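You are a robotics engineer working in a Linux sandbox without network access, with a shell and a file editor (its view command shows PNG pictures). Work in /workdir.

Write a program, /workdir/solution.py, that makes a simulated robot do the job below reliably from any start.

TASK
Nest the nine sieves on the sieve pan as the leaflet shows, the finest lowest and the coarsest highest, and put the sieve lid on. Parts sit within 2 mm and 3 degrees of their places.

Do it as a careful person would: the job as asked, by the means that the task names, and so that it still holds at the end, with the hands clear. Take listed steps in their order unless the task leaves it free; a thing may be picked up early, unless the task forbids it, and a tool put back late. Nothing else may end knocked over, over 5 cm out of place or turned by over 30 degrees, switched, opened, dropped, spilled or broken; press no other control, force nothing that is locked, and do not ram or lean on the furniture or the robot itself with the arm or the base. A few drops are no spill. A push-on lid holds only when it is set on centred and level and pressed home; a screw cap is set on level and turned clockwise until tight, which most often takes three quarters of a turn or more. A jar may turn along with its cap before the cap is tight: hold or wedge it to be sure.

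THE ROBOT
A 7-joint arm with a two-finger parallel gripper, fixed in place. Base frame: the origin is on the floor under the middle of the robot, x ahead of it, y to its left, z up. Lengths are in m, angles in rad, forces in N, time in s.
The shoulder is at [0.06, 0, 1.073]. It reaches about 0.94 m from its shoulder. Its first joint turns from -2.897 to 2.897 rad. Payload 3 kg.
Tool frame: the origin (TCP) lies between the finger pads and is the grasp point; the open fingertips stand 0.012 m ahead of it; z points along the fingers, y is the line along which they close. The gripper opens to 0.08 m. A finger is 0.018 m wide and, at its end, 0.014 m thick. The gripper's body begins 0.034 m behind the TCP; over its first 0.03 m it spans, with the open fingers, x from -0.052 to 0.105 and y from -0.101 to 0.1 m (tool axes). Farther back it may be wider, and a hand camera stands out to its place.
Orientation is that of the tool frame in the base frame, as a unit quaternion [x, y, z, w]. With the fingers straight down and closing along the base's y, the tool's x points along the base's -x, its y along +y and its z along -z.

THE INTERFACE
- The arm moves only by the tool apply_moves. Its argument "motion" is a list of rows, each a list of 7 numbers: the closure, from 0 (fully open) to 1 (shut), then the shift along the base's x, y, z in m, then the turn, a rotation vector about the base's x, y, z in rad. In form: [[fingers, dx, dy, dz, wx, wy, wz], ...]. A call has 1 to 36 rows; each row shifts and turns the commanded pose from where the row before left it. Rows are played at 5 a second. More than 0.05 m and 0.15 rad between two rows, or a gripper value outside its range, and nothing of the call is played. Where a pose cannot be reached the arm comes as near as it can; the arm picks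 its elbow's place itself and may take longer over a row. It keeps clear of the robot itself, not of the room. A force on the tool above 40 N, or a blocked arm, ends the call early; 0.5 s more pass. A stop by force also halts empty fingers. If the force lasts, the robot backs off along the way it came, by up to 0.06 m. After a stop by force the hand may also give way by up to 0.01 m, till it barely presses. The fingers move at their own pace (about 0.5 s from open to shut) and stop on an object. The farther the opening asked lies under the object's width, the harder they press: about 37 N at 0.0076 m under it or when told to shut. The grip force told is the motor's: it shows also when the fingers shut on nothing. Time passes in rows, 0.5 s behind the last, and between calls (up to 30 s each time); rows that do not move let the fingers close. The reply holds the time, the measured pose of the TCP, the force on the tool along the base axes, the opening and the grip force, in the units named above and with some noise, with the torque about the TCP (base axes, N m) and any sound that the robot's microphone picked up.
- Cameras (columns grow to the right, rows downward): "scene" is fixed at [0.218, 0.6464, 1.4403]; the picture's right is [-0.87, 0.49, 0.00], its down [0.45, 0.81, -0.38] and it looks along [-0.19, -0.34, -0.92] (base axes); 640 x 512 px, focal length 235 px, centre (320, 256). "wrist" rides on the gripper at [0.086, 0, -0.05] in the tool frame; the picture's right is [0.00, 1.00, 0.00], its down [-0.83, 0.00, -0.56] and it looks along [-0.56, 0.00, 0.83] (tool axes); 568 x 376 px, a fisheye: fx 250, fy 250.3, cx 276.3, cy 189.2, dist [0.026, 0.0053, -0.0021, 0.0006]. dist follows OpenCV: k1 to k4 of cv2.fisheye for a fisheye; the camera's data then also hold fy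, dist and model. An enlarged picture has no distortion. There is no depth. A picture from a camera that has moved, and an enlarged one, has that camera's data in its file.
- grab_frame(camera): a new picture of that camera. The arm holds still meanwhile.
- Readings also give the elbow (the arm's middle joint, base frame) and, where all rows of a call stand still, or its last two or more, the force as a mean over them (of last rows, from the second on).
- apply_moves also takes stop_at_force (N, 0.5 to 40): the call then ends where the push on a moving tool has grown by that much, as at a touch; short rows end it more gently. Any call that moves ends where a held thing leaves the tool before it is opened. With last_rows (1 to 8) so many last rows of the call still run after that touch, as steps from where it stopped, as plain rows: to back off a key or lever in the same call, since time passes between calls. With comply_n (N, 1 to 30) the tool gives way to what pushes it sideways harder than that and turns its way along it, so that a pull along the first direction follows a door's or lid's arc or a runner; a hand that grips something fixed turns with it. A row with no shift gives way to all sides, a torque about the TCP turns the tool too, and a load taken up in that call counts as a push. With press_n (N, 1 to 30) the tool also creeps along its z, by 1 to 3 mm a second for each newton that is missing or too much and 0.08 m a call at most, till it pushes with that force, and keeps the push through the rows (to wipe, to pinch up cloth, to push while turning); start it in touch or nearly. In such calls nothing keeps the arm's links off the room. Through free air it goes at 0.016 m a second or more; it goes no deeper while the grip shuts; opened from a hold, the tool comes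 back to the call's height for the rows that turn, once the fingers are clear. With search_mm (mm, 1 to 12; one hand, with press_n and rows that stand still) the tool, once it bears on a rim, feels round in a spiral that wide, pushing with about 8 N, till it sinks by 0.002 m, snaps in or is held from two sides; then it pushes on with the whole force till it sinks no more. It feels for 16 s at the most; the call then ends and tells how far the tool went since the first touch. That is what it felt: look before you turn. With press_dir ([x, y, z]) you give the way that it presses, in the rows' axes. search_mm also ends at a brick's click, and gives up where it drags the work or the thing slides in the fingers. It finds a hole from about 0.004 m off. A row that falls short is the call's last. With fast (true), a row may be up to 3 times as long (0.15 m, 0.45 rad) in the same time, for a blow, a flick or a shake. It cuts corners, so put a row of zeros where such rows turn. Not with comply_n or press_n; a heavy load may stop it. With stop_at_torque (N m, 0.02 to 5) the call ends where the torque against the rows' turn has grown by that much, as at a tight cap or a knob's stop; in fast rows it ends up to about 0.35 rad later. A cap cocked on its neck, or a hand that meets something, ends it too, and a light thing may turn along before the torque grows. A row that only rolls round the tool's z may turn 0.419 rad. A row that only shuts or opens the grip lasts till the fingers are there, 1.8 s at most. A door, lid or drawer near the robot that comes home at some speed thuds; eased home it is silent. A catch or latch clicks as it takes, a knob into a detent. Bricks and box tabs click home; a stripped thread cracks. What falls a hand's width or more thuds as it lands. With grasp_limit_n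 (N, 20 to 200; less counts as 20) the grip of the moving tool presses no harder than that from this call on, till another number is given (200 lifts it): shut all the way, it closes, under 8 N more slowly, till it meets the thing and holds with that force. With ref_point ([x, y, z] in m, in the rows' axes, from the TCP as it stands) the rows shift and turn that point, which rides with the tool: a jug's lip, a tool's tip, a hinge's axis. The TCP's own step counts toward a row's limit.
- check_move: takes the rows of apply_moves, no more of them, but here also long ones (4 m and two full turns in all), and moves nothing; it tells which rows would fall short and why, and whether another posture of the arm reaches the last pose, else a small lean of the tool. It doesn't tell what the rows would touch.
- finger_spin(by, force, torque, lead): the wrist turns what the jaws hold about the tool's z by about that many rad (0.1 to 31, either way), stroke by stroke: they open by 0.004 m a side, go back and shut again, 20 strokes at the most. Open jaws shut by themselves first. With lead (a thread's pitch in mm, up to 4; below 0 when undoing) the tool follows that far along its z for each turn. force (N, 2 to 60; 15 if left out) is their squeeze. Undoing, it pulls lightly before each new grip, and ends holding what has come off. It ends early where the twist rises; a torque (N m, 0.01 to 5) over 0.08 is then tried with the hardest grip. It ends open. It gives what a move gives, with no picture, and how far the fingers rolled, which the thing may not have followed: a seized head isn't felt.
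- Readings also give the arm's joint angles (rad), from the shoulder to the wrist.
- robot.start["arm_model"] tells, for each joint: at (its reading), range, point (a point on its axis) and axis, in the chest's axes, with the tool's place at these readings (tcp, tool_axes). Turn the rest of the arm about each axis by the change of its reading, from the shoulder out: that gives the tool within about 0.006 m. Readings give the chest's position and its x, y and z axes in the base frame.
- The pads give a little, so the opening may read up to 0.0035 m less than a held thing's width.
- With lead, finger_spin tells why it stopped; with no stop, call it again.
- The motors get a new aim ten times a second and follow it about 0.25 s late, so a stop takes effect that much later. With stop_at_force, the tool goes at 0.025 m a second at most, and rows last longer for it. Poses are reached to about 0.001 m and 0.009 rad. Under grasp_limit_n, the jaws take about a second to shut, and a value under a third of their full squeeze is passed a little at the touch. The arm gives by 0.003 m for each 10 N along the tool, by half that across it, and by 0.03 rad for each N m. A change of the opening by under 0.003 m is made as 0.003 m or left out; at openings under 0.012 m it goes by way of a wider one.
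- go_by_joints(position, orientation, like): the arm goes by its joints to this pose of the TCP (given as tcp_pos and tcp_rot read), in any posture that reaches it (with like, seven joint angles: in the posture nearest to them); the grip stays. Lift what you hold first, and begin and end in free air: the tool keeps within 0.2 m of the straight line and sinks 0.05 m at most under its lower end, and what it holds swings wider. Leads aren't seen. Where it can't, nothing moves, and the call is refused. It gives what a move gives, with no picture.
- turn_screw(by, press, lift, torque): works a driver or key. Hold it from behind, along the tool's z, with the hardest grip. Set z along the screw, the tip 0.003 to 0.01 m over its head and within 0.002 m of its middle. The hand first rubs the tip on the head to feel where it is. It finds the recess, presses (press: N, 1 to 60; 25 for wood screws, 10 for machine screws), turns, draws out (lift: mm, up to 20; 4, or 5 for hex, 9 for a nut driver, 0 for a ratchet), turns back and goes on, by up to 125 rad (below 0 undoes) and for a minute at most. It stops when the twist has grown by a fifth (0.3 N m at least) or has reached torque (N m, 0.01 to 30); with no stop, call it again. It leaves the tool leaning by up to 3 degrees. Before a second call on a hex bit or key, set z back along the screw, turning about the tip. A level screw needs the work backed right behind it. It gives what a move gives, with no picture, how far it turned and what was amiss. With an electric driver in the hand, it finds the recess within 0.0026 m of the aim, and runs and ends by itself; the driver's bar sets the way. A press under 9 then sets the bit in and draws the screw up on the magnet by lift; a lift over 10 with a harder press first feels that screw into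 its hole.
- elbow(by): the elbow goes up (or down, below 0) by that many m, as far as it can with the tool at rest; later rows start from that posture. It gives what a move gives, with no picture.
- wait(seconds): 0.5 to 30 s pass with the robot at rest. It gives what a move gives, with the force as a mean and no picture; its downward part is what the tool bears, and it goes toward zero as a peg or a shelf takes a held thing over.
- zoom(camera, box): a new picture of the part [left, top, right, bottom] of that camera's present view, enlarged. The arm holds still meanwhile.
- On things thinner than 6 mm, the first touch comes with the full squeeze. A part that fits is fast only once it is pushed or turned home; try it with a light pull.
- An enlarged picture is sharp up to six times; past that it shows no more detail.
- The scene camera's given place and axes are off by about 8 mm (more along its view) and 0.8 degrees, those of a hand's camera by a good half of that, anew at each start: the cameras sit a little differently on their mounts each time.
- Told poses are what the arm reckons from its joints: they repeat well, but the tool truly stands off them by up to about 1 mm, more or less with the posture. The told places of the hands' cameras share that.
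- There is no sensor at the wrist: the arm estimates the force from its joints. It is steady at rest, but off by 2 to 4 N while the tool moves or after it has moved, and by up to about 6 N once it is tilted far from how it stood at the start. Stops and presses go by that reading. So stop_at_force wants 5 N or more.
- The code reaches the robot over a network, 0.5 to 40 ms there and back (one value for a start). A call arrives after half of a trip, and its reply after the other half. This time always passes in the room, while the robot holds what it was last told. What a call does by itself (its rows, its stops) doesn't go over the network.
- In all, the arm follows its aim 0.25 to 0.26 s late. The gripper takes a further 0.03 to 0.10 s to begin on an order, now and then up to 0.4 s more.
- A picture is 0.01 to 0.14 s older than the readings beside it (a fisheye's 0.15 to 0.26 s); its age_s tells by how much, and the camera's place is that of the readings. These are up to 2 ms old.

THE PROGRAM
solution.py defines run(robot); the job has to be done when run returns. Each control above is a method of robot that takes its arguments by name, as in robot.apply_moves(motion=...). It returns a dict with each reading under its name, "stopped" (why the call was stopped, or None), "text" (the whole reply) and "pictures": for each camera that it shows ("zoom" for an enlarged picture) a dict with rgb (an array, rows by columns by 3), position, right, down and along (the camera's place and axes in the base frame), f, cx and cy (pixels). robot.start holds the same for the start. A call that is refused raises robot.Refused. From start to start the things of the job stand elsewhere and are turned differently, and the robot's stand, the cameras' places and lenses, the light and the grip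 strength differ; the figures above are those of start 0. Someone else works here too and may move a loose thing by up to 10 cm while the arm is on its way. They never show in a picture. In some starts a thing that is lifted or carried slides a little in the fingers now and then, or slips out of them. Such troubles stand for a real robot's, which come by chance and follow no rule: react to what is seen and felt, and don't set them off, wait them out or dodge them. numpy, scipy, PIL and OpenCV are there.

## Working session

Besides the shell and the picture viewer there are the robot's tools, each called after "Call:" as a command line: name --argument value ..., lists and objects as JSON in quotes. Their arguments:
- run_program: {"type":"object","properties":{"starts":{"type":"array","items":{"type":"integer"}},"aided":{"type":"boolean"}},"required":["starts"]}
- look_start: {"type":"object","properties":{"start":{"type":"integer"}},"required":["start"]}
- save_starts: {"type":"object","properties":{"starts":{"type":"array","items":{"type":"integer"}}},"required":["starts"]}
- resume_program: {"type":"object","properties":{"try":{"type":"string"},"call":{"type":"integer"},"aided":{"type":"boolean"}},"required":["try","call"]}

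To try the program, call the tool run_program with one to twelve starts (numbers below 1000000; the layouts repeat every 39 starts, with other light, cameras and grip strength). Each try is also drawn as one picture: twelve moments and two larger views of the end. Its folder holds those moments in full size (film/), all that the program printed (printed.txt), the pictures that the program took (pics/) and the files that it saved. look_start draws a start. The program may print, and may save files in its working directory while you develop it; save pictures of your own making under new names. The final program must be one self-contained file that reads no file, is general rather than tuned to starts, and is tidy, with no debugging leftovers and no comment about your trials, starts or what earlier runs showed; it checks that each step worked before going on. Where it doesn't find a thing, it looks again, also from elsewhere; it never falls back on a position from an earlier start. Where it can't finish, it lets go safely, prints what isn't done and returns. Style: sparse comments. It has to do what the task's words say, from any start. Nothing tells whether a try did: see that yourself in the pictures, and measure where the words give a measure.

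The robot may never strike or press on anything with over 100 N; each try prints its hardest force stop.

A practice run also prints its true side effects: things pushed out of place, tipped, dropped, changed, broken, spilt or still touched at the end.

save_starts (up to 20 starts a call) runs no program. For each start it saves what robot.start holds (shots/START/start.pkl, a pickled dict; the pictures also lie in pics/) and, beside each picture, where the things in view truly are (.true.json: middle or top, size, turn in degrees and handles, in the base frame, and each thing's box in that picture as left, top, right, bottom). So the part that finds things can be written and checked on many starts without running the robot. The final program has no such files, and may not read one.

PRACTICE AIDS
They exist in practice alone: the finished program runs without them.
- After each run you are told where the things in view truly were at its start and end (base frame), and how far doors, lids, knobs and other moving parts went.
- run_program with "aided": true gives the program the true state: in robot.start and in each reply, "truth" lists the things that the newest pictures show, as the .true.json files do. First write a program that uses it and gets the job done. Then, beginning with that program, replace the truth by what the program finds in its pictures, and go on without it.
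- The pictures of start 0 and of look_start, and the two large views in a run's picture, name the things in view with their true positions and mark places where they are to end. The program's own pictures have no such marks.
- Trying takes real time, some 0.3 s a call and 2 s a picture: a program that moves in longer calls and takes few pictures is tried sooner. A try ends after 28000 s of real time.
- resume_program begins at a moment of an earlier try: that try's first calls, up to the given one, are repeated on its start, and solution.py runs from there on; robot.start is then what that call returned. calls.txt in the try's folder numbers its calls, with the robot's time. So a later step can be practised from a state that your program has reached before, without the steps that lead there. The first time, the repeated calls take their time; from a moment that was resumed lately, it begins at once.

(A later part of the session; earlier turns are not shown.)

```bash
cd /workdir; sed -n 371,705p src/p4_job.py; cat src/dev_rec.py
```

```text
    # Handling

    def pick(self, part, grasp):
        """Takes the part, unless a close look shows that the grasp has to be planned anew or that it has slid."""
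        arm, kind = self.arm, part.kind
        (position,), (axes,) = grasp_poses(part, grasp[None])
        self.go(position + HOVER * part.axes[:, 2], axes)
        self.measure(part)
        (position,), (axes,) = grasp_poses(part, grasp[None])
        if part.kind != kind or self.room_for(part, position[None], axes[None])[0] < TIGHT / 3:
            return False
        arm.opening, above = OPENING[part.kind], part.axes[:, 2]
        arm.glide(position + 0.75 * HOVER * above, axes)
        if arm.glide(position, axes, 4 * MM, stop_at_force=9) and (arm.position - position) @ above > 2.5 * MM:
            raise Trouble(f"the fingers met something at {title(part.name)}")
        self.camera.take(part.hull(3 * MM))  #DBG
        arm.grip()
        log("  grip", arm.reading["gripper_width"], arm.reading["gripper_force"], "miss", (arm.position - position) / MM)  #DBG
        self.note_hold(self.room.loose.pop(part.name))
        self.origin = part.top
        arm.glide(arm.position + 10 * MM * above, axes, 4 * MM)
        arm.glide(position + HOVER * above, axes)
        taken = self.held
        self.check_hold()
        slid = np.linalg.norm(self.held.top - taken.top) > 5 * MM
        if slid and part.top[2] < self.room.bench + HEIGHT[part.kind] + 3 * MM:
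            log("  SLID")  #DBG
            self.set_down(part.top)
            return False
        return True

    def check_hold(self, *others):
        """Finds how the part lies in the fingers, in a picture that shows the other parts too."""
        for reach in (4 * MM, 18 * MM):
            part = self.held
            view = self.camera.take(np.vstack([part.hull(reach), *[other.hull(6 * MM) for other in others]]))
            support = locate(view, part, reach, 0.35)
            if support > 0.65:
                break
        label, quality = read_label(view, part)
        log("  held sup %.2f" % support, "in tool", (part.top - self.arm.position) @ self.arm.axes / MM, "lean", part.axes[:, 2] @ self.arm.axes[:, :2] * 57.3, "label change", label is not None and part.label is not None and "%.1f q %.2f" % (np.degrees(half_turns(label - part.label)), quality), dev_truth(part, label))  #DBG
        if support < 0.5:
            raise Trouble(f"{title(part.name)} does not lie in the fingers as it should")
        if label is not None and (part.label is None or quality > 0.12):
            part.label = label
        self.note_hold(part)
        return view

    def carry(self, top, spins, gap):
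        """Carries the held part over that place, with the roomiest of the spins."""
        arm, held = self.arm, self.held
        poses = [carried(held, arm.position[None], arm.axes[None], top, spin) for spin in spins]
        positions, axes = (np.concatenate(x) for x in zip(*poses))
        gaps = self.room_for(held.level_at(top), positions, axes)
        roll = abs(arm.postures(positions, axes)[0][:, 6] - arm.joints[6])
        best = np.argmax(np.minimum(gaps, 20 * MM) - 1 * MM * roll)
        if gaps[best] < TIGHT / 2:
            raise Trouble(f"there is no room to set {title(held.name)} down")
        self.go(positions[best] + gap * UP, axes[best])

    def release(self, away=UP):
        part, self.hold = self.held, None
        self.arm.set_fingers(OPENING[part.kind])
        self.room.loose[part.name] = part
        self.arm.glide(self.arm.position + HOVER * away)
        self.arm.set_fingers(FULL_OPENING)
        return part

    def lower(self, position, axes):
        """Lowers the held part till it rests on the bench, which it should do at that pose of the tool."""
        arm = self.arm
        arm.glide(position + 0.8 * HOVER * UP, axes)
        arm.glide(position + 6 * MM * UP, axes, 4 * MM, stop_at_force=9)
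        if arm.position[2] > position[2] + 9 * MM:
            raise Trouble("the free spot is taken")
        arm.glide(position - 4 * MM * UP, axes, 1.5 * MM, stop_at_force=6)
        log("  put down", (arm.position - position) / MM, arm.reading["contact_force"])  #DBG

    def put_down(self, spot):
        self.carry(spot, QUARTERS, HOVER)
        self.check_hold()
        self.set_down(spot)

    def set_down(self, spot):
        self.lower(*carried(self.held, self.arm.position, self.arm.axes, spot, 0.0))
        self.measure(self.release())

    def lay_on_side(self, part):
        """Takes an upturned sieve and lays it on its side, if there is room to take it that way."""
        arm, grasps = self.arm, all_grasps(part, TURN_TILTS[:1])
        gaps = self.room_for(part, *grasp_poses(part, grasps))
        log("  lay on side: gap %.0f" % (gaps.max() / MM))  #DBG
        if gaps.max() < TIGHT:
            return False
        if self.pick(part, grasps[gaps.argmax()]):
            axes = np.array([tool_axes(yaw, TURN_TILTS[1]) for yaw in YAWS])
            offsets = axes @ arm.axes.T @ (self.held.middle - arm.position)
            spots = [spot * [1, 1, 0] + (self.room.bench + RADIUS) * UP for spot, _ in self.free_spots(part)]
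            gaps = np.array([self.room_for(part.level_at(spot), spot - offsets, axes) for spot in spots])
            merit = np.minimum(gaps, TIGHT) + 0.1 * MM * np.cos(YAWS - bearing(arm.shoulder - np.array(spots))[:, None])
            spot, way = np.unravel_index(merit.argmax(), merit.shape)
            log("  gap there %.0f" % (gaps[spot, way] / MM), spots[spot], np.degrees(YAWS[way]))  #DBG
            if gaps[spot, way] < TIGHT / 2:
                raise Trouble(f"there is no room to turn {title(part.name)}")
            self.go(spots[spot] - offsets[way] + HOVER * UP, axes[way])
            self.lower(spots[spot] - offsets[way], axes[way])
            self.release(-axes[way, :, 2])
        return True

    def push_over(self, part):
        """Tips a sieve that lies on its side, towards its foot if there is room for that."""
        arm, room = self.arm, self.room
        to_foot = bearing(part.axes[:, 2]) + np.pi * (part.kind == "sieve")
        ways, yaws = (x.ravel() for x in np.meshgrid(to_foot + QUARTERS[::2], to_foot + QUARTERS))
        axes, over = np.array([tool_axes(yaw) for yaw in yaws]), part.middle * [1, 1, 0] + (room.bench + 2 * RADIUS) * UP
        starts, ends = over - 46 * MM * heading(ways), over + 20 * MM * heading(ways)
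        others = room.columns(but=part.name)
        gaps = np.minimum(self.room_at(starts, axes, 0.0, others), self.room_at(ends, axes, 0.0, others))
        landing = room.gap(ends + 37 * MM * heading(ways) - 1.5 * RADIUS * UP, others, 2 * RADIUS)
        best = np.argmax(np.minimum(gaps, 2 * TIGHT) + 0.2 * np.minimum(landing, RADIUS) + 2 * MM * (ways == to_foot))
        log("  push over: gap %.0f landing %.0f" % (gaps[best] / MM, landing[best] / MM), np.degrees(ways[best] - to_foot), dev_truth(part, None))  #DBG
        if gaps[best] < TIGHT / 2:
            raise Trouble(f"there is no room to right {title(part.name)}")
        self.go(starts[best] + HOVER * UP, axes[best])
        arm.set_fingers(0.0)
        for place in (starts[best], ends[best]):
            if arm.glide(place, axes[best], 4 * MM, stop_at_force=8):
                raise Trouble(f"the fingers met something at {title(part.name)}")
        arm.glide(arm.position + HOVER * UP)
        arm.set_fingers(FULL_OPENING)

    def measure_stack(self, view, covers, reach):
        """Finds the stack anew by its top part, which the covers partly hide."""
        stack = self.room.stack
        found = stack[-1].but()
        support = fit_level(view, found, reach, 0.3 * MM if found.kind == "pan" else 1 * MM, covers)
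        shift = found.top - stack[-1].top
        log("  stack sup %.2f" % support, shift / MM, dev_truth(found, None))  #DBG
        if support < 0.45:
            raise Trouble("the stack is not where it was")
        self.room.move_stack(shift)

    def centre(self):
        """Brings the held part level and true over the stack, measuring the one against the other."""
        arm, below = self.arm, self.room.stack[-1]
        for attempt in range(6):
            view = self.check_hold(below)
            held = self.held
            self.measure_stack(view, held.covers(), 1.5 * MM if attempt else 5 * MM)
            spin = min(wrap(self.spins(held)), key=abs)
            miss = self.seat(held) - held.top
            log("  miss", miss / MM, "lean", np.degrees(held.lean), "spin %.1f" % np.degrees(spin))  #DBG
            position, axes = carried(held, arm.position, arm.axes, self.seat(held) + (SKIRT + 4 * MM) * UP, spin)
            near = attempt and span(miss) < 0.9 * MM and span(held.lean) < 0.015 and abs(spin) < 0.025
            # The arm overshoots very short steps, so the last is halved.
            share = 0.5 if near else 1.0
            axes = turned(share * turn_between(arm.axes, axes)) @ arm.axes
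            arm.glide(arm.position + share * (position - arm.position), axes, 0.01)
            if near:
                return
        raise Trouble(f"{title(held.name)} cannot be brought over the stack")

    def nest(self):
        arm = self.arm
        self.carry(self.seat(self.held), self.spins(self.held), SKIRT + 28 * MM)
        for _ in range(3):
            self.centre()
            start, seat = arm.position, self.seat(self.held)
            arm.glide(start + (seat[2] - self.held.top[2] - 3 * MM) * UP, None, 1 * MM, stop_at_force=9)
            log("  lowered", (self.held.top - seat) / MM, bool(arm.reading["stopped"]), arm.reading["contact_force"], arm.reading["torque"])  #DBG
            if self.held.top[2] < seat[2] + 2.5 * MM:
                return self.release()
            arm.glide(start, None, 3 * MM)
        raise Trouble(f"{title(self.held.name)} does not go in")

    def press(self, part, force):
        """Presses the part home with a fingertip on either side of its rim."""
        arm, axes = self.arm, self.axes_over(part)
        touch = part.top + FINGERTIP * UP
        self.go(touch + 0.7 * HOVER * UP, axes)
        arm.opening = RIM_OPENING
        arm.glide(touch + 8 * MM * UP, axes, 0.01)
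        arm.glide(touch - 12 * MM * UP, axes, 1 * MM, stop_at_force=force)
        log("  pressed", (arm.position - touch) / MM, bool(arm.reading["stopped"]), arm.reading["contact_force"])  #DBG
        arm.glide(touch + 0.7 * HOVER * UP, axes, 0.01)
        arm.set_fingers(FULL_OPENING)

    def inspect(self, part):
        """How the part sits on the stack: its offset from the part below, its excess height and its label's turn."""
        stack = self.room.stack
        view = self.picture(np.r_[part.hull(8 * MM), stack[-1].hull(6 * MM)])
        support = locate(view, part, 4 * MM, 0.35)
        if support < 0.5:
            raise Trouble(f"{title(part.name)} is not on the stack")
        if len(stack) > 1:
            self.measure_stack(view, part.covers(), 2 * MM)
        label, quality = read_label(view, part)
        if quality > 0.15:
            part.label = label
        offset = part.top - stack[-1].top - (HEIGHT[part.kind] - SKIRT) * UP
        turn = min(abs(wrap(self.spins(part)))) if part.label is not None else 0.0
        log("  INSPECT sup %.2f" % support, "offset", offset / MM, "drift", (part.top - stack[0].top)[:2] / MM, "lean", np.degrees(part.lean), "turn %.1f q %.2f" % (np.degrees(turn), quality), dev_truth(part, label))  #DBG
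        return offset, turn

    def seat_home(self, part):
        """Checks the part that was set on the stack, presses it home if need be, and tells whether it sits right."""
        stack = self.room.stack
        for presses, force in enumerate([*PRESSES[part.kind], None]):
            offset, turn = self.inspect(part)
            if turn > np.radians(2.3) or span(part.lean) > 0.08 or offset[2] > 4.5 * MM or span(offset) > 4 * MM:
                return False
            slack = 1 + 0.3 * presses
            if offset[2] < 0.6 * MM * slack and span(part.lean) < 0.008 * slack and (presses or part.kind != "lid"):
                break
            if force is None:
                return False
            self.press(part, force)
        # The pan is hidden by now; it has gone along with whatever exceeds the play.
        offset[2] = 0
        self.room.move_stack(offset - limited(offset, PLAY))
        stack.append(self.room.loose.pop(part.name).level_at(part.top))
        if part.kind == "sieve":
            self.leans.append(part.lean)
            if len(stack) > 4:
                self.sight_down_stack()
        return True

    def sight_down_stack(self):
        """Finds where the stack's foot is, so that the next part can make up for any drift of its top."""
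        pan, lowest, *upper = self.room.stack
        found = lowest.level_at([*lowest.top[:2], upper[-1].top[2] - len(upper) * PITCH])
        covers = [disc for part in upper for disc in part.covers()]
        view = self.picture(found.hull(6 * MM))
        support = fit_level(view, found, 1.5 * MM, 0.01 * MM, covers)
        # Seated sieves are level, so the lean that they seem to have is the camera's.
        under_top = found.top + len(upper) * PITCH * turned([*np.median(self.leans, 0), 0.0])[:, 2]
        log("  SIGHT sup %.2f" % support, "rows", len(Outline(view, found, covers).rows), "chain", (upper[-1].top - lowest.top)[:2] / MM, "raw", (upper[-1].top - found.top)[:2] / MM, "drift", (upper[-1].top - under_top)[:2] / MM, "lean", np.median(self.leans, 0) * 1000, dev_drift(upper[-1], lowest))  #DBG
        shift = (under_top - lowest.top) * [1, 1, 0]
        if support > 0.6:
            pan.top, lowest.top = pan.top + shift, lowest.top + shift

    def add(self, name):
        """Takes the next part and nests it; a sieve that has fallen over is first set upright."""
        self.make_room()
        for _ in range(8):
            part = self.find(name)
            if part.on_side:
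                self.push_over(part)
                self.survey()
                continue
            if part.kind == "sieve" and self.room.stack[0].label is not None:
                self.find_label(part)
            if part.kind == "upturned":
                handled = self.lay_on_side(part)
            else:
                grasp = self.grasp_for_stack(part)
                handled = grasp is not None
                if handled and self.pick(part, grasp) and self.seat_home(self.nest()):
                    return
            if not (handled or self.shift(part)):
                raise Trouble(f"{title(name)} cannot be reached")
        raise Trouble(f"{title(name)} does not sit right")

    def put_back(self):
        """Sets the held part on the bench, at the free spot nearest to where it came from."""
        spots = [spot for spot, _ in self.free_spots(self.held)]
        if not spots:
            raise Trouble(f"there is no free spot for {title(self.held.name)}")
        self.put_down(min(spots, key=lambda spot: span(spot - self.origin)))

    def back_off(self):
        """Gets clear of whatever the hand was at, and empties it."""
        arm = self.arm
        if not arm.gripping:
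            self.hold = None
            if arm.opening == 0:
                arm.set_fingers(OPENING["sieve"])
        arm.glide(arm.position + HOVER * UP)
        if self.hold:
            self.put_back()
        arm.set_fingers(FULL_OPENING)
        self.interrupted = False

    def let_go(self):
        """Leaves what is held on a free spot, or failing that on whatever is under it."""
        arm = self.arm
        with suppress(*MISHAPS):
            self.back_off()
        if arm.gripping:
            with suppress(*MISHAPS):
                arm.glide([*arm.position[:2], self.room.bench + 0.02], None, 5 * MM, stop_at_force=9)
                self.release()

    def step(self):
        room = self.room
        if self.interrupted:
            self.back_off()
        elif self.middle is None:
            self.middle = self.find_work()
        elif self.in_doubt:
            self.survey()
        elif not self.calibrated:
            self.calibrate()
        elif not room.stack:
            self.begin_stack()
        else:
            self.add(ORDER[len(room.stack)])
            self.in_doubt = len(room.stack) + len(room.loose) < len(ORDER)

    def do(self):
        """Does the job and returns None, or else what stopped it."""
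        arm, stack = self.arm, self.room.stack
        while len(stack) < len(ORDER):
            log("STEP", ORDER[len(stack)], "t", arm.reading["time_s"], "call", arm.robot.count)  #DBG
            try:
                self.step()
            except MISHAPS as trouble:
                log("TROUBLE", trouble, "call", arm.robot.count, "at", arm.position, "" if isinstance(trouble, Trouble) else __import__("traceback").format_exc())  #DBG
                self.setbacks.append(len(stack))
                self.interrupted = self.in_doubt = True
                if self.setbacks.count(len(stack)) > 6:
                    self.let_go()
                    return trouble
        arm.glide(arm.position + HOVER * UP)
        dev_verdict(self)  #DBG


def run(robot):
    robot = dev_wrap(robot)  #DBG
    job = Job(robot)
    trouble = job.do()
    if trouble:
        left = ", ".join(map(title, ORDER[max(len(job.room.stack), 1):]))
        print(f"Not done, as {trouble}. Still to go on the stack: {left}.")


import pickle as _pickle, time as _time, os as _os
np.set_printoptions(precision=2, suppress=True, linewidth=170)


def _load_calls(run):
    out = []
    with open(f"/workdir/runs/{run}/calls.pkl", "rb") as f:
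        while True:
            try:
                out.append(_pickle.load(f))
            except EOFError:
                return out


def _decoded(r):
    if r.get("pictures"):
        r = {**r, "pictures": {k: {**p, "rgb": cv2.imdecode(p["rgb"], 1)} for k, p in r["pictures"].items()}}
    return r


class EndOfReplay(BaseException):
    pass


class Recorder:
    def __init__(self, robot, past=(), record=True):
        self.robot, self.past = robot, past
        self.start = _decoded(past[0][2]) if past else robot.start
        self.Refused = robot.Refused if robot else ValueError
        self.file = open("calls.pkl", "wb") if record else None
        self.truth = {t["name"]: t for t in self.start.get("truth") or []}
        self.count = 0
        self.note("start", {}, self.start)

    def note(self, name, kw, reply):
        if not self.file:
            return
        r = dict(reply)
        if r.get("pictures"):
            r["pictures"] = {k: {**p, "rgb": cv2.imencode(".png", np.ascontiguousarray(p["rgb"]))[1]} for k, p in r["pictures"].items()}
        _pickle.dump((name, kw, r), self.file)
        self.file.flush()

    def __getattr__(self, name):
        def call(**kw):
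            self.count += 1
            try:
                if self.count < len(self.past):
                    was, _, reply = self.past[self.count]
                    if was != name:
                        raise EndOfReplay(f"call {self.count}: {name} instead of {was}")
                    if "refused" in reply:
                        raise self.Refused(reply["refused"])
                    reply = _decoded(reply)
                elif self.robot is None:
                    raise EndOfReplay("end")
                else:
                    reply = getattr(self.robot, name)(**kw)
            except self.Refused as e:
                self.note(name, kw, {"refused": str(e)})
                raise
            self.note(name, kw, reply)
            self.truth.update({t["name"]: t for t in reply.get("truth") or []})
            return reply
        return call


_log = None


def log(*a):
    global _log
    _log = _log or open("log.txt", "w")
    print(*a, file=_log, flush=True)


_robot = None


def dev_wrap(robot):
    global _robot
    if isinstance(robot, Recorder):
        _robot = robot
    elif robot.start["time_s"] > 1:
        run, count = open("/workdir/tmp/resume.txt").read().split()
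        _robot = Recorder(robot, _load_calls(run)[:int(count) + 1])
    else:
        _robot = Recorder(robot)
    return _robot


def true_of(part):
    return _robot.truth.get("sieve " + part.name if part.kind != "sieve" else part.name + " sieve")


def dev_truth(part, label):
    t = true_of(part)
    if not t or "foot_top_z" not in t:
        return ""
    s = "| true %.0f-%.0f tilt %s err %s" % (*np.multiply(t["foot_top_z"], 1000), t["tilt"], ((part.top[:2] - t["centre"][:2]) * 1000).round(1))
    return s + (" lab %.1f" % np.degrees(half_turns(label - np.radians(t["yaw"] - 90))) if label is not None else "")


def dev_verdict(job):
    T = [true_of(p) for p in job.room.stack]
    if all(T):
        c = np.array([t["centre"] for t in T]) * 1000
        log("VERDICT xy", (c[1:, :2] - c[0, :2]).round().astype(int).tolist(), "dz", [round(t["foot_top_z"][0] * 1000) - 737 - 26 * k for k, t in enumerate(T) if k], "tilt", [t["tilt"] for t in T], "yaw", [round(np.degrees(half_turns(np.radians(t["yaw"] - T[0]["yaw"])))) for t in T[1:-1]])
    log("OWN xy", [((p.top - job.room.stack[0].top)[:2] / MM).round(1).tolist() for p in job.room.stack[1:]])


def dev_drift(top, foot):
    a, b = true_of(top), true_of(foot)
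    return "TRUE %s" % (np.subtract(a["centre"], b["centre"])[:2] * 1000).round() if a and b else ""
```

```bash
cd /workdir; cat tmp/e2.py; cat exp.sh; cat tmp/data.py; cat tmp/replay.py; cat tmp/sum.sh; ls runs | tail -30
```

```text
_nest, _push, _dropped = Job.nest, Job.push_over, set()


def _dropping_nest(self):
    """Practice only: leaves some parts lying badly on purpose, to exercise the recovery."""
    held, arm, room = self.held, self.arm, self.room
    name = held.name
    how = {"pink": "lean", "blue": "side", "green": "on", "orange": "stack", "lid": "stack"}.get(name)
    if not how or name in _dropped:
        return _nest(self)
    _dropped.add(name)
    dice = np.random.default_rng(int(abs(self.middle[0]) * 1e5) + ORDER.index(name))
    others = [p for p in room.loose.values() if p.kind == "sieve"]
    spots = [s for s, _ in self.free_spots(held)][:5]
    for _ in range(300):
        way = heading(dice.uniform(-np.pi, np.pi))
        axes = tool_axes(dice.uniform(-np.pi, np.pi), -1.35 if how == "side" else 0.0)
        if how == "side":
            spot = spots[dice.integers(len(spots))] + 16 * MM * UP
        elif how == "stack":
            spot = room.stack[-1].top + dice.uniform(0.004, 0.014) * way + (HEIGHT[held.kind] / 2 + 8 * MM) * UP
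        else:
            other = others[dice.integers(len(others))]
            spot = other.top + (dice.uniform(0.045, 0.065) if how == "lean" else dice.uniform(0.002, 0.025)) * way + 22 * MM * UP
            if how == "lean" and gap_to_columns(spot - 0.04 * UP, room.columns(but=other.name)) < 0.05:
                continue
        position = spot - axes @ arm.axes.T @ (held.middle - arm.position)
        if self.room_at(position[None], axes[None], 0.03, room.columns(), [])[0] > (0.002 if how == "side" else 0.015):
            break
    else:
        log("NO DROP", how)
        return _nest(self)
    self.go(position + 0.05 * UP, axes)
    arm.glide(position, axes, 0.005, stop_at_force=9)
    arm.set_fingers(OPENING[held.kind])
    arm.glide(position - 0.05 * axes[:, 2], axes)
    arm.call("wait", seconds=2)
    self.camera.take()
    log("DROPPED", name, how, spot, true_of(held), "call", arm.robot.count)
    raise Trouble("dropped on purpose")


Job.nest = _dropping_nest
#!/bin/bash
cd /workdir; cat src/p1_vision.py src/p1b_sight.py src/p2_arm.py src/p3_room.py src/p4_job.py src/dev_rec.py src/dev_exp_base.py $1 > solution.py; python -m py_compile solution.py
from replay import *
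import re, copy, glob, pickle
from scipy.optimize import least_squares
S=load(); MM=S.MM
def shots(run):
    """All pictures of a run as dicts with a View, using the logged mount."""
    past=S._load_calls(run)
    m=re.findall(r'calibrated.*mount \[(.*)\]',open(f'/workdir/runs/{run}/log.txt').read())
    mount=np.array(m[0].split(),float)*MM if m else np.zeros(6)
    class R: start=S._decoded(past[0][2])
    arm=S.Arm(R); cam=S.Camera(arm); cam.mount=mount
    truth={}; out=[]
    for n,(name,kw,r) in enumerate(past):
        if 'tcp_pos' in r: arm.reading=r
        truth.update({t['name']:t for t in r.get('truth') or []})
        if n and name in('zoom','grab_frame') and 'pictures' in r:
            def make(r=r,pos=arm.position,axes=arm.axes,w=arm.reading['gripper_width']):
                v=S.View(list(S._decoded(r)['pictures'].values())[0],mount)
                v.told_place=pos+v.told_axes@cam.turn.T@cam.offset; v.covers=S.hand_covers(pos,axes,w); return v
            p=list(r['pictures'].values())[0]
            out.append(dict(run=run,n=n,kind=name,view=make,pos=arm.position,axes=arm.axes,width=arm.reading['gripper_width'],truth=dict(truth),place=np.array(p['position']),along=np.array(p['along'])))
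    return out
def aimed(g,name,dist=0.25,off=0.04):
    t=g['truth'].get(name)
    if not t or g['kind']!='zoom': return False
    d=np.array(t['centre'])-g['place']
    return np.linalg.norm(d)<dist and np.linalg.norm(np.cross(d,g['along']))<off
def V(d):
    w=d['view']; v=S.View(w['pic'],w['mount']); v.told_place=w['place']; v.covers=w['covers']; return v
import sys, os, importlib.util, numpy as np, cv2
sys.path.insert(0,'/workdir/tmp')
def load(path='/workdir/solution.py'):
    spec=importlib.util.spec_from_file_location('sol',path); S=importlib.util.module_from_spec(spec); spec.loader.exec_module(S); return S
def replay(S, run, upto=None, quiet=True):
    os.makedirs('/tmp/rp',exist_ok=True); os.chdir('/tmp/rp'); S._log=open('/tmp/rp/log.txt','w')
    past=S._load_calls(run)
    rec=S.Recorder(None, past[:None if upto is None else upto+1], record=False)
    S.dev_wrap(rec)
    job=S.Job(rec)
    try: job.do()
    except S.EndOfReplay as e: print('replay ended:',e)
    except S.Trouble as e: print('trouble',e)
    os.chdir('/workdir')
    return job,past
def overlay(S, view, parts, scale=1.0):
    im=np.clip(view.rgb,0,255).astype(np.uint8)
    im=cv2.resize(im,None,fx=scale,fy=scale,interpolation=cv2.INTER_CUBIC)
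    for part,covers in parts:
        o=S.Outline(view,part,covers)
        if not len(o.rows): continue
        o.find_edges(0.8e-3); e=o.errors(part.top,part.lean)
        px=view.project(o.model(part.top,part.lean)[0])
        for p,ee,w in zip(px,e,o.weights):
            cv2.circle(im,tuple(np.round(((p+.5)*scale-.5)*8).astype(int)),12,(0,255,0) if abs(ee)<2.5 and w>0 else (255,0,0),-1,cv2.LINE_AA,3)
    return im
def save(name, ims, cols=2):
    h=max(i.shape[0] for i in ims); w=max(i.shape[1] for i in ims)
    rows=-(-len(ims)//cols); out=np.zeros((rows*h,cols*w,3),np.uint8)
    for k,i in enumerate(ims): out[k//cols*h:k//cols*h+i.shape[0],k%cols*w:k%cols*w+i.shape[1]]=i
    cv2.imwrite('/workdir/tmp/'+name,out[...,::-1])
#!/bin/bash
for d in /workdir/runs/$1*; do echo "== $(basename $d) $(head -c 80 $d/printed.txt | tr '\n' ' ')"; grep -E "^(calibrated|TROUBLE|VERDICT)|  shift" $d/log.txt | cut -c1-250; done
018_start1
018_start2
018_start4
018_start6
018_start7
019_start11
019_start12
019_start13
019_start14
019_start16
019_start18
019_start19
019_start22
019_start23
019_start24
019_start25
019_start9
020_start7
021_start7
022_start22
022_start26
022_start28
022_start29
022_start30
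022_start34
023_start22
023_start26
023_start31
023_start32
023_start33
```

```bash
cd /workdir; grep -v "^  stack sup\|^  miss\|^  held sup\|odd rim\|^  grip\|^  plan\|SIGHT" runs/023_start33/log.txt | cut -c1-220 | tail -90
```

```text
  measure orange sieve sup 0.74 moved [ 0.28 -0.34 -0.17] lean [-0.01  0.14] label -118.3 q 0.43 | true 919-952 tilt 0 err [-0.  -0.2] lab -0.3
  measure orange sieve sup 0.73 moved [-0.13  0.08 -0.01] lean [0.01 0.11] label -118.2 q 0.38 | true 919-952 tilt 0 err [-0.1 -0.1] lab -0.2
TROUBLE the fingers met something at the orange sieve call 911 at [0.3  0.51 0.97] 
STEP orange t 838.5 call 911
STEP orange t 841.0 call 913
  find stack sup 0.25 [21.38 -0.34  0.51]
  find stack sup 0.21 [14.9  10.01  0.06]
  find stack sup 0.00 [94.27  4.47  0.  ]
  find stack sup 0.06 [116.35 117.44  -0.39]
  find stack sup 0.31 [ 1.24 16.89  0.38]
  find stack sup 0.09 [-56.12 -56.53   0.13]
survey 5 bench 740.3 mount [ 2.67  2.9  -3.32 -6.94 -1.49 -4.71] missing ['orange'] labels 1
  band orange score 0.09 [463.36 537.79 731.85] [ 0.56 -0.02  0.83]
  fallen orange sieve [197.9  554.06 757.19] [0. 0. 1.] {'name': 'orange sieve', 'centre': [0.339, 0.508, 0.935], 'size': [0.081, 0.08, 0.033], 'yaw': -28.0, 'tilt': 0, 'foot_top_z': [0.919, 0.952]}
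STEP orange t 871.9 call 989
  measure orange sieve sup 0.94 moved [ 0.59  0.54 -0.28] lean [0. 0.] label False | true 919-952 tilt 0 err [-140.5   46.6]
  measure orange sieve sup 0.95 moved [-0.04 -0.52  0.43] lean [0. 0.] label 160.8 q 0.42 | true 919-952 tilt 0 err [-140.5   46.1] lab -81.2
  measure orange sieve sup 0.96 moved [ 0.21  0.26 -0.07] lean [0. 0.] label 160.6 q 0.35 | true 919-952 tilt 0 err [-140.3   46.3] lab -81.4
TROUBLE the stack is not where it was call 1012 at [0.37 0.48 1.01] 
STEP orange t 929.8 call 1012
  put down [ 0.01 -0.4   0.46] [2.2, 0.7, -1.0]
  measure orange sieve sup 0.99 moved [-0.22  0.18 -0.12] lean [0. 0.] label -118.0 q 0.36 | true 871-957 tilt 39 err [-371.5   30.8] lab 5.0
STEP orange t 945.7 call 1026
  find stack sup 0.11 [-75.76 -21.43  -0.  ]
  find stack sup 0.07 [  0.49 -73.26   0.1 ]
  find stack sup 0.00 [94.27  3.53  0.  ]
  find stack sup 0.09 [114.49 117.96   0.31]
  find stack sup 0.06 [-127.95 -113.56   -0.  ]
survey 7 bench 740.3 mount [ 2.67  2.9  -3.32 -6.94 -1.49 -4.71] missing ['orange'] labels 0
  fallen orange upturned [775.98 392.76 754.64] [0. 0. 1.] None
STEP orange t 976.6 call 1108
  lay on side: gap 3
  shift orange gap 3 [30.  57.3 10. ]
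TROUBLE the orange sieve cannot be reached call 1108 at [0.4  0.34 1.2 ] 
STEP orange t 976.6 call 1108
STEP orange t 1010.3 call 1110
  find stack sup 0.08 [  3.34 -74.28   0.1 ]
  find stack sup 0.07 [97.27 14.66 -0.07]
  find stack sup 0.08 [114.8  118.86   0.34]
  find stack sup 0.06 [ -94.96 -133.41   -0.02]
survey 7 bench 740.3 mount [ 2.67  2.9  -3.32 -6.94 -1.49 -4.71] missing ['orange'] labels 0
  fallen orange upturned [776.02 392.97 754.96] [0. 0. 1.] None
STEP orange t 1043.2 call 1188
  lay on side: gap 4
  shift orange gap 3 [30.  57.3 10. ]
  to [0.08 0.62 0.77] ease 0.89
  measure orange upturned sup 0.93 moved [-0.61  0.97  1.92] lean [0. 0.] label False 
  put down [-0.55  0.12  0.72] [1.6, 0.3, -4.5]
  measure orange upturned sup 0.96 moved [ 0.05 -0.16 -0.67] lean [0. 0.] label False 
  lay on side: gap 18
  measure orange upturned sup 0.76 moved [-0.04  0.21  0.77] lean [0. 0.] label False 
  gap there 11 [0.04 0.66 0.78] 250.00000000000003
  put down [0.67 0.31 0.33] [1.9, -1.0, -8.0]
  push over: gap 24 landing 91 0.0 
  find stack sup 0.09 [  3.03 -74.47   0.06]
  find stack sup 0.08 [96.12 13.66  0.18]
  find stack sup 0.08 [114.51 118.72   0.21]
  find stack sup 0.06 [ -89.   -135.74   -0.01]
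survey 8 bench 740.3 mount [ 2.67  2.9  -3.32 -6.94 -1.49 -4.71] missing ['orange'] labels 0
  fallen orange sieve [ 19.3  622.72 756.51] [0. 0. 1.] {'name': 'orange sieve', 'centre': [0.671, 0.394, 0.781], 'size': [0.081, 0.08, 0.033], 'yaw': -109.0, 'tilt': 90, 'foot_top_z': [0.735, 0.826]}
  measure orange sieve sup 0.94 moved [ 0.39 -0.02  0.6 ] lean [0. 0.] label False | true 735-826 tilt 90 err [-651.3  228.7]
  measure orange sieve sup 1.00 moved [-0.23  0.11  0.28] lean [0. 0.] label -8.8 q 0.41 | true 735-826 tilt 90 err [-651.5  228.8] lab 10.2
  measure orange sieve sup 1.00 moved [ 0.13 -0.25 -0.  ] lean [0. 0.] label -8.5 q 0.38 | true 735-826 tilt 90 err [-651.4  228.6] lab 10.5
TROUBLE the stack is not where it was call 1339 at [0.3  0.52 1.01] 
STEP orange t 1209.9 call 1339
  put down [ 0.09 -0.02  0.48] [0.9, 0.0, -1.3]
  measure orange sieve sup 0.99 moved [-0.17  0.02 -0.05] lean [0. 0.] label -118.6 q 0.38 | true 735-826 tilt 90 err [-633.4  264.1] lab 80.4
STEP orange t 1226.7 call 1352
  find stack sup 0.07 [-63.82 -21.62  -0.02]
  find stack sup 0.10 [  0.24 -73.41   0.03]
  find stack sup 0.06 [95.26 10.63  0.07]
  find stack sup 0.08 [112.12 119.88   0.82]
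  find stack sup 0.13 [  75.59 -104.85   -0.22]
  find stack sup 0.06 [-140.8   -96.13    0.01]
survey 8 bench 740.3 mount [ 2.67  2.9  -3.32 -6.94 -1.49 -4.71] missing ['orange'] labels 0
  band orange score 0.24 [681.38 392.42 778.65] [ 0.92 -0.33  0.19]
  fallen orange sieve [678.38 393.5  778.03] [ 0.92 -0.33  0.19] {'name': 'orange sieve', 'centre': [0.671, 0.394, 0.781], 'size': [0.081, 0.08, 0.033], 'yaw': -109.0, 'tilt': 90, 'foot_top_z': [0.735, 0.826]}
STEP orange t 1254.7 call 1438
  push over: gap 15 landing 3 0.0 | true 735-826 tilt 90 err [22.6 -6. ]
  find stack sup 0.06 [-67.66 -24.66   0.02]
  find stack sup 0.07 [  3.13 -74.42   0.02]
  find stack sup 0.00 [94.27  4.33  0.  ]
  find stack sup 0.08 [114.4  118.3    0.46]
  find stack sup 0.09 [  76.67 -105.38   -0.17]
  find stack sup 0.06 [-140.74  -97.09    0.  ]
survey 9 bench 740.3 mount [ 2.67  2.9  -3.32 -6.94 -1.49 -4.71] missing [] labels 1
  shift orange gap 15 [140.  -57.3  20. ]
  to [0.08 0.62 0.77] ease 0.88
  measure orange sieve sup 0.95 moved [-0.28  0.35  0.12] lean [0. 0.] label False | true 740-773 tilt 0 err [-0.5  0.4]
TROUBLE the free spot is taken call 1550 at [0.05 0.65 0.8 ] 
```

```bash
cd /workdir; grep -n "" runs/023_start33/log.txt | grep -v "odd rim" | awk '/DROPPED orange/{f=1} f' | head -40 | cut -c1-260; grep -n "DROPPED\|VERDICT\|fallen" runs/023_start33/log.txt | cut -c1-200 | head -20; cat tmp/calls.py tmp/show.py
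```

```text
421:DROPPED orange stack [0.33 0.51 0.98] {'name': 'orange sieve', 'centre': [0.339, 0.508, 0.935], 'size': [0.081, 0.08, 0.033], 'yaw': -28.0, 'tilt': 0, 'foot_top_z': [0.919, 0.952]} call 831
422:TROUBLE dropped on purpose call 831 at [0.33 0.54 1.04] 
423:STEP orange t 764.1 call 831
424:STEP orange t 766.5 call 833
425:  find stack sup 0.75 [-0.56 -0.71 -0.24]
426:  find stack sup 0.85 [ 0.24  0.98 -0.46]
427:survey 6 bench 740.3 mount [ 2.67  2.9  -3.32 -6.94 -1.49 -4.71] missing ['orange'] labels 1
460:  fallen orange sieve [338.68 508.1  936.54] [0. 0. 1.] {'name': 'orange sieve', 'centre': [0.339, 0.508, 0.935], 'size': [0.081, 0.08, 0.033], 'yaw': -28.0, 'tilt': 0, 'foot_top_z': [0.919, 0.952]}
461:STEP orange t 796.8 call 903
462:  measure orange sieve sup 0.74 moved [ 0.28 -0.34 -0.17] lean [-0.01  0.14] label -118.3 q 0.43 | true 919-952 tilt 0 err [-0.  -0.2] lab -0.3
463:  plan orange options 62 gap 25 80.0 1.0
464:  measure orange sieve sup 0.73 moved [-0.13  0.08 -0.01] lean [0.01 0.11] label -118.2 q 0.38 | true 919-952 tilt 0 err [-0.1 -0.1] lab -0.2
465:TROUBLE the fingers met something at the orange sieve call 911 at [0.3  0.51 0.97] 
466:STEP orange t 838.5 call 911
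467:STEP orange t 841.0 call 913
468:  find stack sup 0.25 [21.38 -0.34  0.51]
469:  find stack sup 0.21 [14.9  10.01  0.06]
470:  find stack sup 0.00 [94.27  4.47  0.  ]
471:  find stack sup 0.06 [116.35 117.44  -0.39]
472:  find stack sup 0.31 [ 1.24 16.89  0.38]
473:  find stack sup 0.09 [-56.12 -56.53   0.13]
474:survey 5 bench 740.3 mount [ 2.67  2.9  -3.32 -6.94 -1.49 -4.71] missing ['orange'] labels 1
509:  band orange score 0.09 [463.36 537.79 731.85] [ 0.56 -0.02  0.83]
511:  fallen orange sieve [197.9  554.06 757.19] [0. 0. 1.] {'name': 'orange sieve', 'centre': [0.339, 0.508, 0.935], 'size': [0.081, 0.08, 0.033], 'yaw': -28.0, 'tilt': 0, 'foot_top_z': [0.919, 0.952]}
512:STEP orange t 871.9 call 989
513:  measure orange sieve sup 0.94 moved [ 0.59  0.54 -0.28] lean [0. 0.] label False | true 919-952 tilt 0 err [-140.5   46.6]
514:  measure orange sieve sup 0.95 moved [-0.04 -0.52  0.43] lean [0. 0.] label 160.8 q 0.42 | true 919-952 tilt 0 err [-140.5   46.1] lab -81.2
515:  plan orange options 29 gap 25 330.0 -1.0
516:  measure orange sieve sup 0.96 moved [ 0.21  0.26 -0.07] lean [0. 0.] label 160.6 q 0.35 | true 919-952 tilt 0 err [-140.3   46.3] lab -81.4
517:  grip 0.0026 23.5 miss [ 0.24 -0.19 -0.68]
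518:  held sup 0.93 in tool [-0.24 38.87 -5.91] lean [-0.32  0.33] label change -0.7 q 0.52 | true 919-952 tilt 0 err [-139.7   46.5] lab -82.0
519:  held sup 0.87 in tool [-0.19 38.84 -6.07] lean [-0.3  0.2] label change 0.4 q 0.52 | true 871-957 tilt 39 err [-129.9   40.6] lab 4.8
520:  stack sup 0.00 [4.03 0.7  0.  ] | true 888-988 tilt 51 err [-143.4   48.2]
521:TROUBLE the stack is not where it was call 1012 at [0.37 0.48 1.01] 
522:STEP orange t 929.8 call 1012
523:  held sup 0.93 in tool [-0.26 38.83 -6.06] lean [-0.33  0.22] label change -0.1 q 0.52 | true 871-957 tilt 39 err [-370.8   30.8] lab 4.8
524:  put down [ 0.01 -0.4   0.46] [2.2, 0.7, -1.0]
525:  measure orange sieve sup 0.99 moved [-0.22  0.18 -0.12] lean [0. 0.] label -118.0 q 0.36 | true 871-957 tilt 39 err [-371.5   30.8] lab 5.0
526:STEP orange t 945.7 call 1026
527:  find stack sup 0.11 [-75.76 -21.43  -0.  ]
48:DROPPED pink lean [0.48 0.41 0.8 ] {'name': 'pink sieve', 'centre': [0.484, 0.41, 0.774], 'size': [0.081, 0.08, 0.033], 'yaw': -120.0, 'tilt': 35, 'foot_top_z': [0.731, 0.818]} call 253
160:  fallen purple sieve [490.05 466.87 756.02] [0. 0. 1.] {'name': 'purple sieve', 'centre': [0.49, 0.467, 0.756], 'size': [0.081, 0.08, 0.033], 'yaw': 107.0, 'tilt': 0, 'foot_top_z': [0.74, 0.773]}
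198:  fallen pink sieve [485.08 408.28 766.16] [ 0.19 -0.71  0.68] {'name': 'pink sieve', 'centre': [0.487, 0.4, 0.773], 'size': [0.081, 0.08, 0.033], 'yaw': -122.0, 'tilt': 31, 'foot_top_z': [0.731, 
271:DROPPED green on [0.37 0.36 0.8 ] {'name': 'green sieve', 'centre': [0.367, 0.363, 0.789], 'size': [0.081, 0.08, 0.033], 'yaw': -139.0, 'tilt': 0, 'foot_top_z': [0.773, 0.806]} call 577
315:  fallen green sieve [367.84 362.44 779.53] [ 0.01 -0.02  1.  ] {'name': 'green sieve', 'centre': [0.367, 0.363, 0.789], 'size': [0.081, 0.08, 0.033], 'yaw': -139.0, 'tilt': 0, 'foot_top_z': [0.77
353:  fallen yellow sieve [ 34.14 667.53 757.13] [0. 0. 1.] {'name': 'yellow sieve', 'centre': [0.384, 0.362, 0.756], 'size': [0.081, 0.08, 0.033], 'yaw': -52.0, 'tilt': 0, 'foot_top_z': [0.74, 0.773]
414:  fallen orange sieve [383.6  361.15 756.47] [0. 0. 1.] {'name': 'orange sieve', 'centre': [0.339, 0.508, 0.935], 'size': [0.081, 0.08, 0.033], 'yaw': -28.0, 'tilt': 0, 'foot_top_z': [0.919, 0.952
421:DROPPED orange stack [0.33 0.51 0.98] {'name': 'orange sieve', 'centre': [0.339, 0.508, 0.935], 'size': [0.081, 0.08, 0.033], 'yaw': -28.0, 'tilt': 0, 'foot_top_z': [0.919, 0.952]} call 831
460:  fallen orange sieve [338.68 508.1  936.54] [0. 0. 1.] {'name': 'orange sieve', 'centre': [0.339, 0.508, 0.935], 'size': [0.081, 0.08, 0.033], 'yaw': -28.0, 'tilt': 0, 'foot_top_z': [0.919, 0.952
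511:  fallen orange sieve [197.9  554.06 757.19] [0. 0. 1.] {'name': 'orange sieve', 'centre': [0.339, 0.508, 0.935], 'size': [0.081, 0.08, 0.033], 'yaw': -28.0, 'tilt': 0, 'foot_top_z': [0.919, 0.952
574:  fallen orange upturned [775.98 392.76 754.64] [0. 0. 1.] None
624:  fallen orange upturned [776.02 392.97 754.96] [0. 0. 1.] None
648:  fallen orange sieve [ 19.3  622.72 756.51] [0. 0. 1.] {'name': 'orange sieve', 'centre': [0.671, 0.394, 0.781], 'size': [0.081, 0.08, 0.033], 'yaw': -109.0, 'tilt': 90, 'foot_top_z': [0.735, 0.8
716:  fallen orange sieve [678.38 393.5  778.03] [ 0.92 -0.33  0.19] {'name': 'orange sieve', 'centre': [0.671, 0.394, 0.781], 'size': [0.081, 0.08, 0.033], 'yaw': -109.0, 'tilt': 90, 'foot_top_z': [0
import pickle, cv2, numpy as np
def load_calls(run):
    out=[]
    with open(f'/workdir/runs/{run}/calls.pkl','rb') as f:
        while True:
            try: out.append(pickle.load(f))
            except EOFError: break
    return out
def pic(r):
    for k,p in r['pictures'].items():
        if k!='scene': return {**p,'rgb':cv2.imdecode(p['rgb'],1)}
if __name__=='__main__':
    import sys
    c=load_calls(sys.argv[1]); a,b=int(sys.argv[2]),int(sys.argv[3])
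    np.set_printoptions(precision=4,suppress=True,linewidth=200)
    for i in range(a,min(b+1,len(c))):
        n,kw,r=c[i]
        k={x:(y if x!='motion' else (len(y),np.round(np.array(y[0])*[1,1e3,1e3,1e3,1,1,1],2).tolist())) for x,y in kw.items() if x not in('like','orientation','position')}
        if 'refused' in r: print(i,n,k,r); continue
        if n in('zoom','grab_frame'): print(i,n); continue
        print(i,n,k,'t',r['time_s'],r['tcp_pos'],'F',r['contact_force'],'T',r['torque'],'w',r['gripper_width'],r['gripper_force'],r['stopped'] or '')
        if len(sys.argv)>4: print('   ',r['text'])
from replay import *
S=load()
past=S._load_calls(sys.argv[1])
ims=[]
for n in map(int,sys.argv[2:]):
    p=list(S._decoded(past[n][2])['pictures'].values())[0]
    im=p['rgb'].copy(); s=520/max(im.shape[:2]); im=cv2.resize(im,None,fx=s,fy=s,interpolation=cv2.INTER_AREA)
    cv2.putText(im,str(n),(5,20),0,.7,(255,255,0),2); ims.append(im)
save('a.png',ims,3)
```

```bash
cd /workdir/tmp; python calls.py 023_start33 904 914 | cut -c1-260; python calls.py 023_start33 1000 1012 | cut -c1-260
```

```text
904 go_by_joints {} t 830.2 [0.324, 0.4818, 1.0231] F [2.5, -1.2, -1.0] T [0.32, 0.21, 0.17] w 0.0799 0.2 
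905 wait {'seconds': 0.5} t 831.2 [0.3245, 0.4816, 1.0232] F [2.4, -1.3, -1.0] T [0.34, 0.2, 0.16] w 0.0799 0.0 
906 zoom
907 go_by_joints {} t 833.7 [0.3004, 0.5146, 0.998] F [4.5, 0.0, -0.9] T [0.2, 0.4, 0.17] w 0.0799 0.0 
908 wait {'seconds': 0.5} t 834.7 [0.3006, 0.5143, 0.9981] F [4.6, 0.0, -0.8] T [0.19, 0.42, 0.18] w 0.0799 0.1 
909 zoom
910 apply_moves {'motion': (1, [0.7, -0.34, 0.36, -13.23, 0.0, -0.0, 0.0])} t 837.0 [0.3009, 0.5142, 0.9844] F [3.2, 0.2, -0.9] T [0.03, 0.26, 0.08] w 0.0241 0.0 
911 apply_moves {'motion': (10, [0.7, -0.06, 0.05, -3.7, -0.0, 0.0, -0.0]), 'stop_at_force': 9} t 838.5 [0.2999, 0.5144, 0.9733] F [1.9, -0.4, 0.6] T [0.15, 0.14, 0.08] w 0.0241 0.0 stopped in row 5: the force on the tool changed by as much as was asked; the c
912 apply_moves {'motion': (3, [0.7, 0.0, 0.0, 16.67, 0.0, 0.0, 0.0])} t 839.6 [0.2998, 0.5145, 1.0234] F [2.3, -0.1, -3.2] T [-0.05, 0.08, 0.07] w 0.0241 0.0 
913 apply_moves {'motion': (2, [0.0, 0.0, 0.0, 0.0, 0.0, 0.0, 0.0])} t 841.0 [0.2999, 0.5145, 1.0234] F [2.3, -0.2, -3.0] T [-0.03, 0.07, 0.07] w 0.0799 0.1 
914 go_by_joints {} t 843.9 [0.1397, 0.4581, 1.2004] F [1.9, 0.0, 0.7] T [0.19, 0.19, 0.05] w 0.0799 0.1 
1000 apply_moves {'motion': (1, [0.7, 0.06, 0.29, -12.52, 0.0, -0.0, 0.0])} t 916.0 [0.1791, 0.5201, 0.8059] F [2.2, -1.3, -1.0] T [0.2, 0.21, 0.21] w 0.0238 0.1 
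1001 apply_moves {'motion': (10, [0.7, -0.0, 0.03, -3.76, 0.0, -0.0, 0.0]), 'stop_at_force': 9} t 918.5 [0.1794, 0.5204, 0.7681] F [2.4, 0.0, -0.8] T [0.08, 0.23, 0.19] w 0.0238 0.1 
1002 wait {'seconds': 0.5} t 919.6 [0.1794, 0.5203, 0.7677] F [2.5, 0.4, -0.9] T [0.06, 0.25, 0.22] w 0.0238 0.0 
1003 zoom
1004 apply_moves {'motion': (2, [1.0, 0.0, 0.0, 0.0, 0.0, 0.0, 0.0])} t 920.7 [0.1793, 0.5202, 0.7676] F [2.2, -0.3, -1.4] T [0.06, 0.24, 0.23] w 0.0026 23.5 
1005 apply_moves {'motion': (3, [1.0, 0.0, 0.0, 3.33, -0.0, 0.0, 0.0])} t 921.9 [0.179, 0.5198, 0.7775] F [2.1, -0.6, -2.5] T [0.11, 0.23, 0.02] w 0.0026 23.7 
1006 apply_moves {'motion': (3, [1.0, 0.02, 0.2, 13.59, 0.0, -0.0, 0.0])} t 923.0 [0.1796, 0.5209, 0.8185] F [1.8, -1.6, -2.4] T [0.22, 0.14, 0.0] w 0.0026 23.6 
1007 wait {'seconds': 0.5} t 924.0 [0.1796, 0.521, 0.8183] F [1.9, -1.4, -2.2] T [0.22, 0.14, 0.01] w 0.0026 24.3 
1008 zoom
1009 go_by_joints {} t 925.7 [0.1792, 0.5205, 0.9992] F [1.8, -0.8, -2.7] T [0.15, 0.17, 0.13] w 0.0026 23.1 
1010 go_by_joints {} t 928.8 [0.3695, 0.4834, 1.0079] F [3.3, 0.9, -2.9] T [-0.06, 0.3, 0.13] w 0.0026 23.8 
1011 wait {'seconds': 0.5} t 929.8 [0.3695, 0.4835, 1.0077] F [2.8, 0.6, -3.0] T [-0.02, 0.27, 0.12] w 0.0026 23.8 
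1012 zoom
```

```bash
cd /workdir/tmp; python calls.py 023_start33 911 911 x | cut -c1-1200; sed -n 475,511p ../runs/023_start33/log.txt | cut -c1-200; python show.py 023_start33 906 909 1012
```

```text
911 apply_moves {'motion': (10, [0.7, -0.06, 0.05, -3.7, -0.0, 0.0, -0.0]), 'stop_at_force': 9} t 838.5 [0.2999, 0.5144, 0.9733] F [1.9, -0.4, 0.6] T [0.15, 0.14, 0.08] w 0.0241 0.0 stopped in row 5: the force on the tool changed by as much as was asked; the commanded pose now lies on the row's line, as far along as the tool got
    time_s: 838.5
tcp_pos: [0.2999, 0.5144, 0.9733]
tcp_rot: [-0.643, 0.766, 0.0, -0.002]
contact_force: [1.9, -0.4, 0.6]
torque: [0.15, 0.14, 0.08]
gripper_width: 0.0241
gripper_force: 0.0
joint angles: [1.121, 0.175, 0.016, 2.11, -0.002, 0.86, -0.26]
elbow: [0.118, 0.1228, 1.3699]
joints allow a turn about the tool's z of: [2.269, -3.491]
chest position: [-0.0, -0.0001, 1.0731]
chest axes: [[1.0, 0.0, 0.0], [0.0, 1.0, 0.0], [0.0, 0.0, 1.0]]
stopped in row 5: the force on the tool changed by as much as was asked; the commanded pose now lies on the row's line, as far along as the tool got
  odd rim orange [591.37 586.17 773.35] sieve sup 0.09 [599.08 599.77 773.35] [0. 0.] colour 0.41 shown 0.70
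  odd rim orange [495.78 670.29 773.35] sieve sup 0.05 [517.04 688.69 773.58] [0. 0.] colour 0.39 shown 0.67
  odd rim orange [ 44.58  79.52 773.35] upturned sup 0.13 [ 48.66  84.31 780.68] [1.65 0.67] colour 0.41 shown 0.57
  odd rim orange [ 31.2  282.18 773.35] upturned sup 0.48 [ 36.59 268.3  802.07] [ 2.04 -0.83] colour 0.44 shown 0.33
  odd rim orange [ 63.67 848.09 773.35] upturned sup 0.12 [ 58.23 852.25 750.93] [10.72  6.68] colour 0.37 shown 0.39
  odd rim orange [619.67 254.09 773.35] sieve sup 0.21 [664.24 236.44 759.97] [-0.87 -1.  ] colour 0.24 shown 0.73
  odd rim orange [-45.28  58.49 773.35] sieve sup 0.07 [-34.42  64.64 773.3 ] [0. 0.] colour 0.42 shown 0.58
  odd rim orange [-150.33  186.09  773.35] upturned sup 0.22 [-138.65  195.83  794.66] [-4.18 -4.71] colour 0.47 shown 0.50
  odd rim orange [583.67 590.09 773.35] upturned sup 0.43 [592.39 595.13 757.48] [  6.11 -16.08] colour 0.40 shown 0.34
  odd rim orange [633.86 792.   773.35] sieve sup 0.20 [679.76 834.18 745.17] [-6.6  3.9] colour 0.30 shown 0.84
  odd rim orange [578.6  875.85 773.35] upturned sup 0.31 [555.12 837.56 803.54] [-10.11  13.79] colour 0.40 shown 0.91
  odd rim orange [631.67 248.09 773.35] upturned sup 0.26 [640.45 247.6  786.48] [ -0.95 -16.98] colour 0.40 shown 0.39
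  odd rim orange [ 35.67 798.09 773.35] sieve sup 0.07 [ 37.99 795.93 773.38] [0. 0.] colour 0.42 shown 0.65
  odd rim orange [689.12 710.06 773.35] upturned sup 0.23 [704.7  716.18 779.8 ] [-12.35  -1.55] colour 0.38 shown 0.81
  odd rim orange [746.29 630.02 773.35] sieve sup 0.21 [786.2  659.5  754.71] [2.79 4.78] colour 0.29 shown 0.79
  odd rim orange [523.33 961.6  773.35] sieve sup 0.15 [536.62 969.41 773.23] [0. 0.] colour 0.36 shown 0.79
  odd rim orange [157.45 919.68 773.35] sieve sup 0.00 [156.87 916.69 773.35] [0. 0.] colour 0.38 shown 0.72
  odd rim orange [539.67 706.09 773.35] sieve sup 0.10 [540.47 708.76 773.53] [0. 0.] colour 0.43 shown 0.64
  odd rim orange [443.67 850.09 773.35] sieve sup 0.18 [434.32 830.7  770.72] [ 6.86 -0.89] colour 0.18 shown 0.59
  odd rim orange [226.06 984.47 773.35] sieve sup 0.00 [232.   992.28 773.35] [0. 0.] colour 0.37 shown 0.76
  odd rim orange [-12.15 748.17 773.35] sieve sup 0.00 [-22.87 762.92 773.35] [0. 0.] colour 0.38 shown 0.65
  odd rim orange [454.73 751.98 773.35] sieve sup 0.09 [470.72 765.91 773.09] [0. 0.] colour 0.36 shown 0.64
  odd rim orange [579.35 592.49 773.35] upturned sup 0.41 [582.83 597.69 763.04] [20.32 13.1 ] colour 0.42 shown 0.46
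  odd rim orange [636.7  735.87 773.35] sieve sup 0.18 [626.6  698.28 789.08] [6.67 1.62] colour 0.21 shown 0.58
  odd rim orange [-134.33  178.09  773.35] upturned sup 0.25 [-114.23  186.42  788.52] [ 6.17 -3.22] colour 0.54 shown 0.75
  odd rim orange [692.14 653.67 773.35] sieve sup 0.21 [693.49 648.14 750.7 ] [6.74 5.51] colour 0.09 shown 0.60
  odd rim orange [581.26 816.17 773.35] upturned sup 0.31 [607.19 846.26 775.55] [ 17.08 -14.26] colour 0.33 shown 0.44
  odd rim orange [814.5  760.73 773.35] sieve sup 0.34 [842.2  788.08 748.44] [-0.91 12.47] colour 0.37 shown 0.85
  odd rim orange [525.81 896.47 773.35] upturned sup 0.24 [534.81 861.47 796.2 ] [-1.05  4.46] colour 0.40 shown 0.76
  odd rim orange [745.67 863.97 773.35] sieve sup 0.27 [764.15 885.89 757.57] [ 1.35 16.1 ] colour 0.38 shown 0.86
  odd rim orange [107.67  26.09 773.35] upturned sup 0.09 [106.66  34.07 772.89] [ 0.16 -0.84] colour 0.42 shown 0.57
  odd rim orange [338.55 508.52 982.44] sieve sup 1.00 [340.33 507.81 981.99] [-1.44 12.8 ] colour 0.42 shown 0.78
  odd rim orange [338.55 508.52 982.44] sieve sup 0.97 [340.   507.59 982.05] [-1.58 12.79] colour 0.40 shown 0.56
  odd rim orange [338.55 508.52 982.44] sieve sup 0.91 [340.46 508.24 982.65] [-1.56 12.76] colour 0.43 shown 0.50
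  band orange score 0.09 [463.36 537.79 731.85] [ 0.56 -0.02  0.83]
  odd rim orange [187.91 548.39 802.85] sieve sup 0.92 [197.9  554.06 773.69] [0. 0.] colour 0.18 shown 0.23
  fallen orange sieve [197.9  554.06 757.19] [0. 0. 1.] {'name': 'orange sieve', 'centre': [0.339, 0.508, 0.935], 'size': [0.081, 0.08, 0.033], 'yaw': -28.0, 'tilt': 0, 'foot_top_z': [0.919, 0.952]}
```

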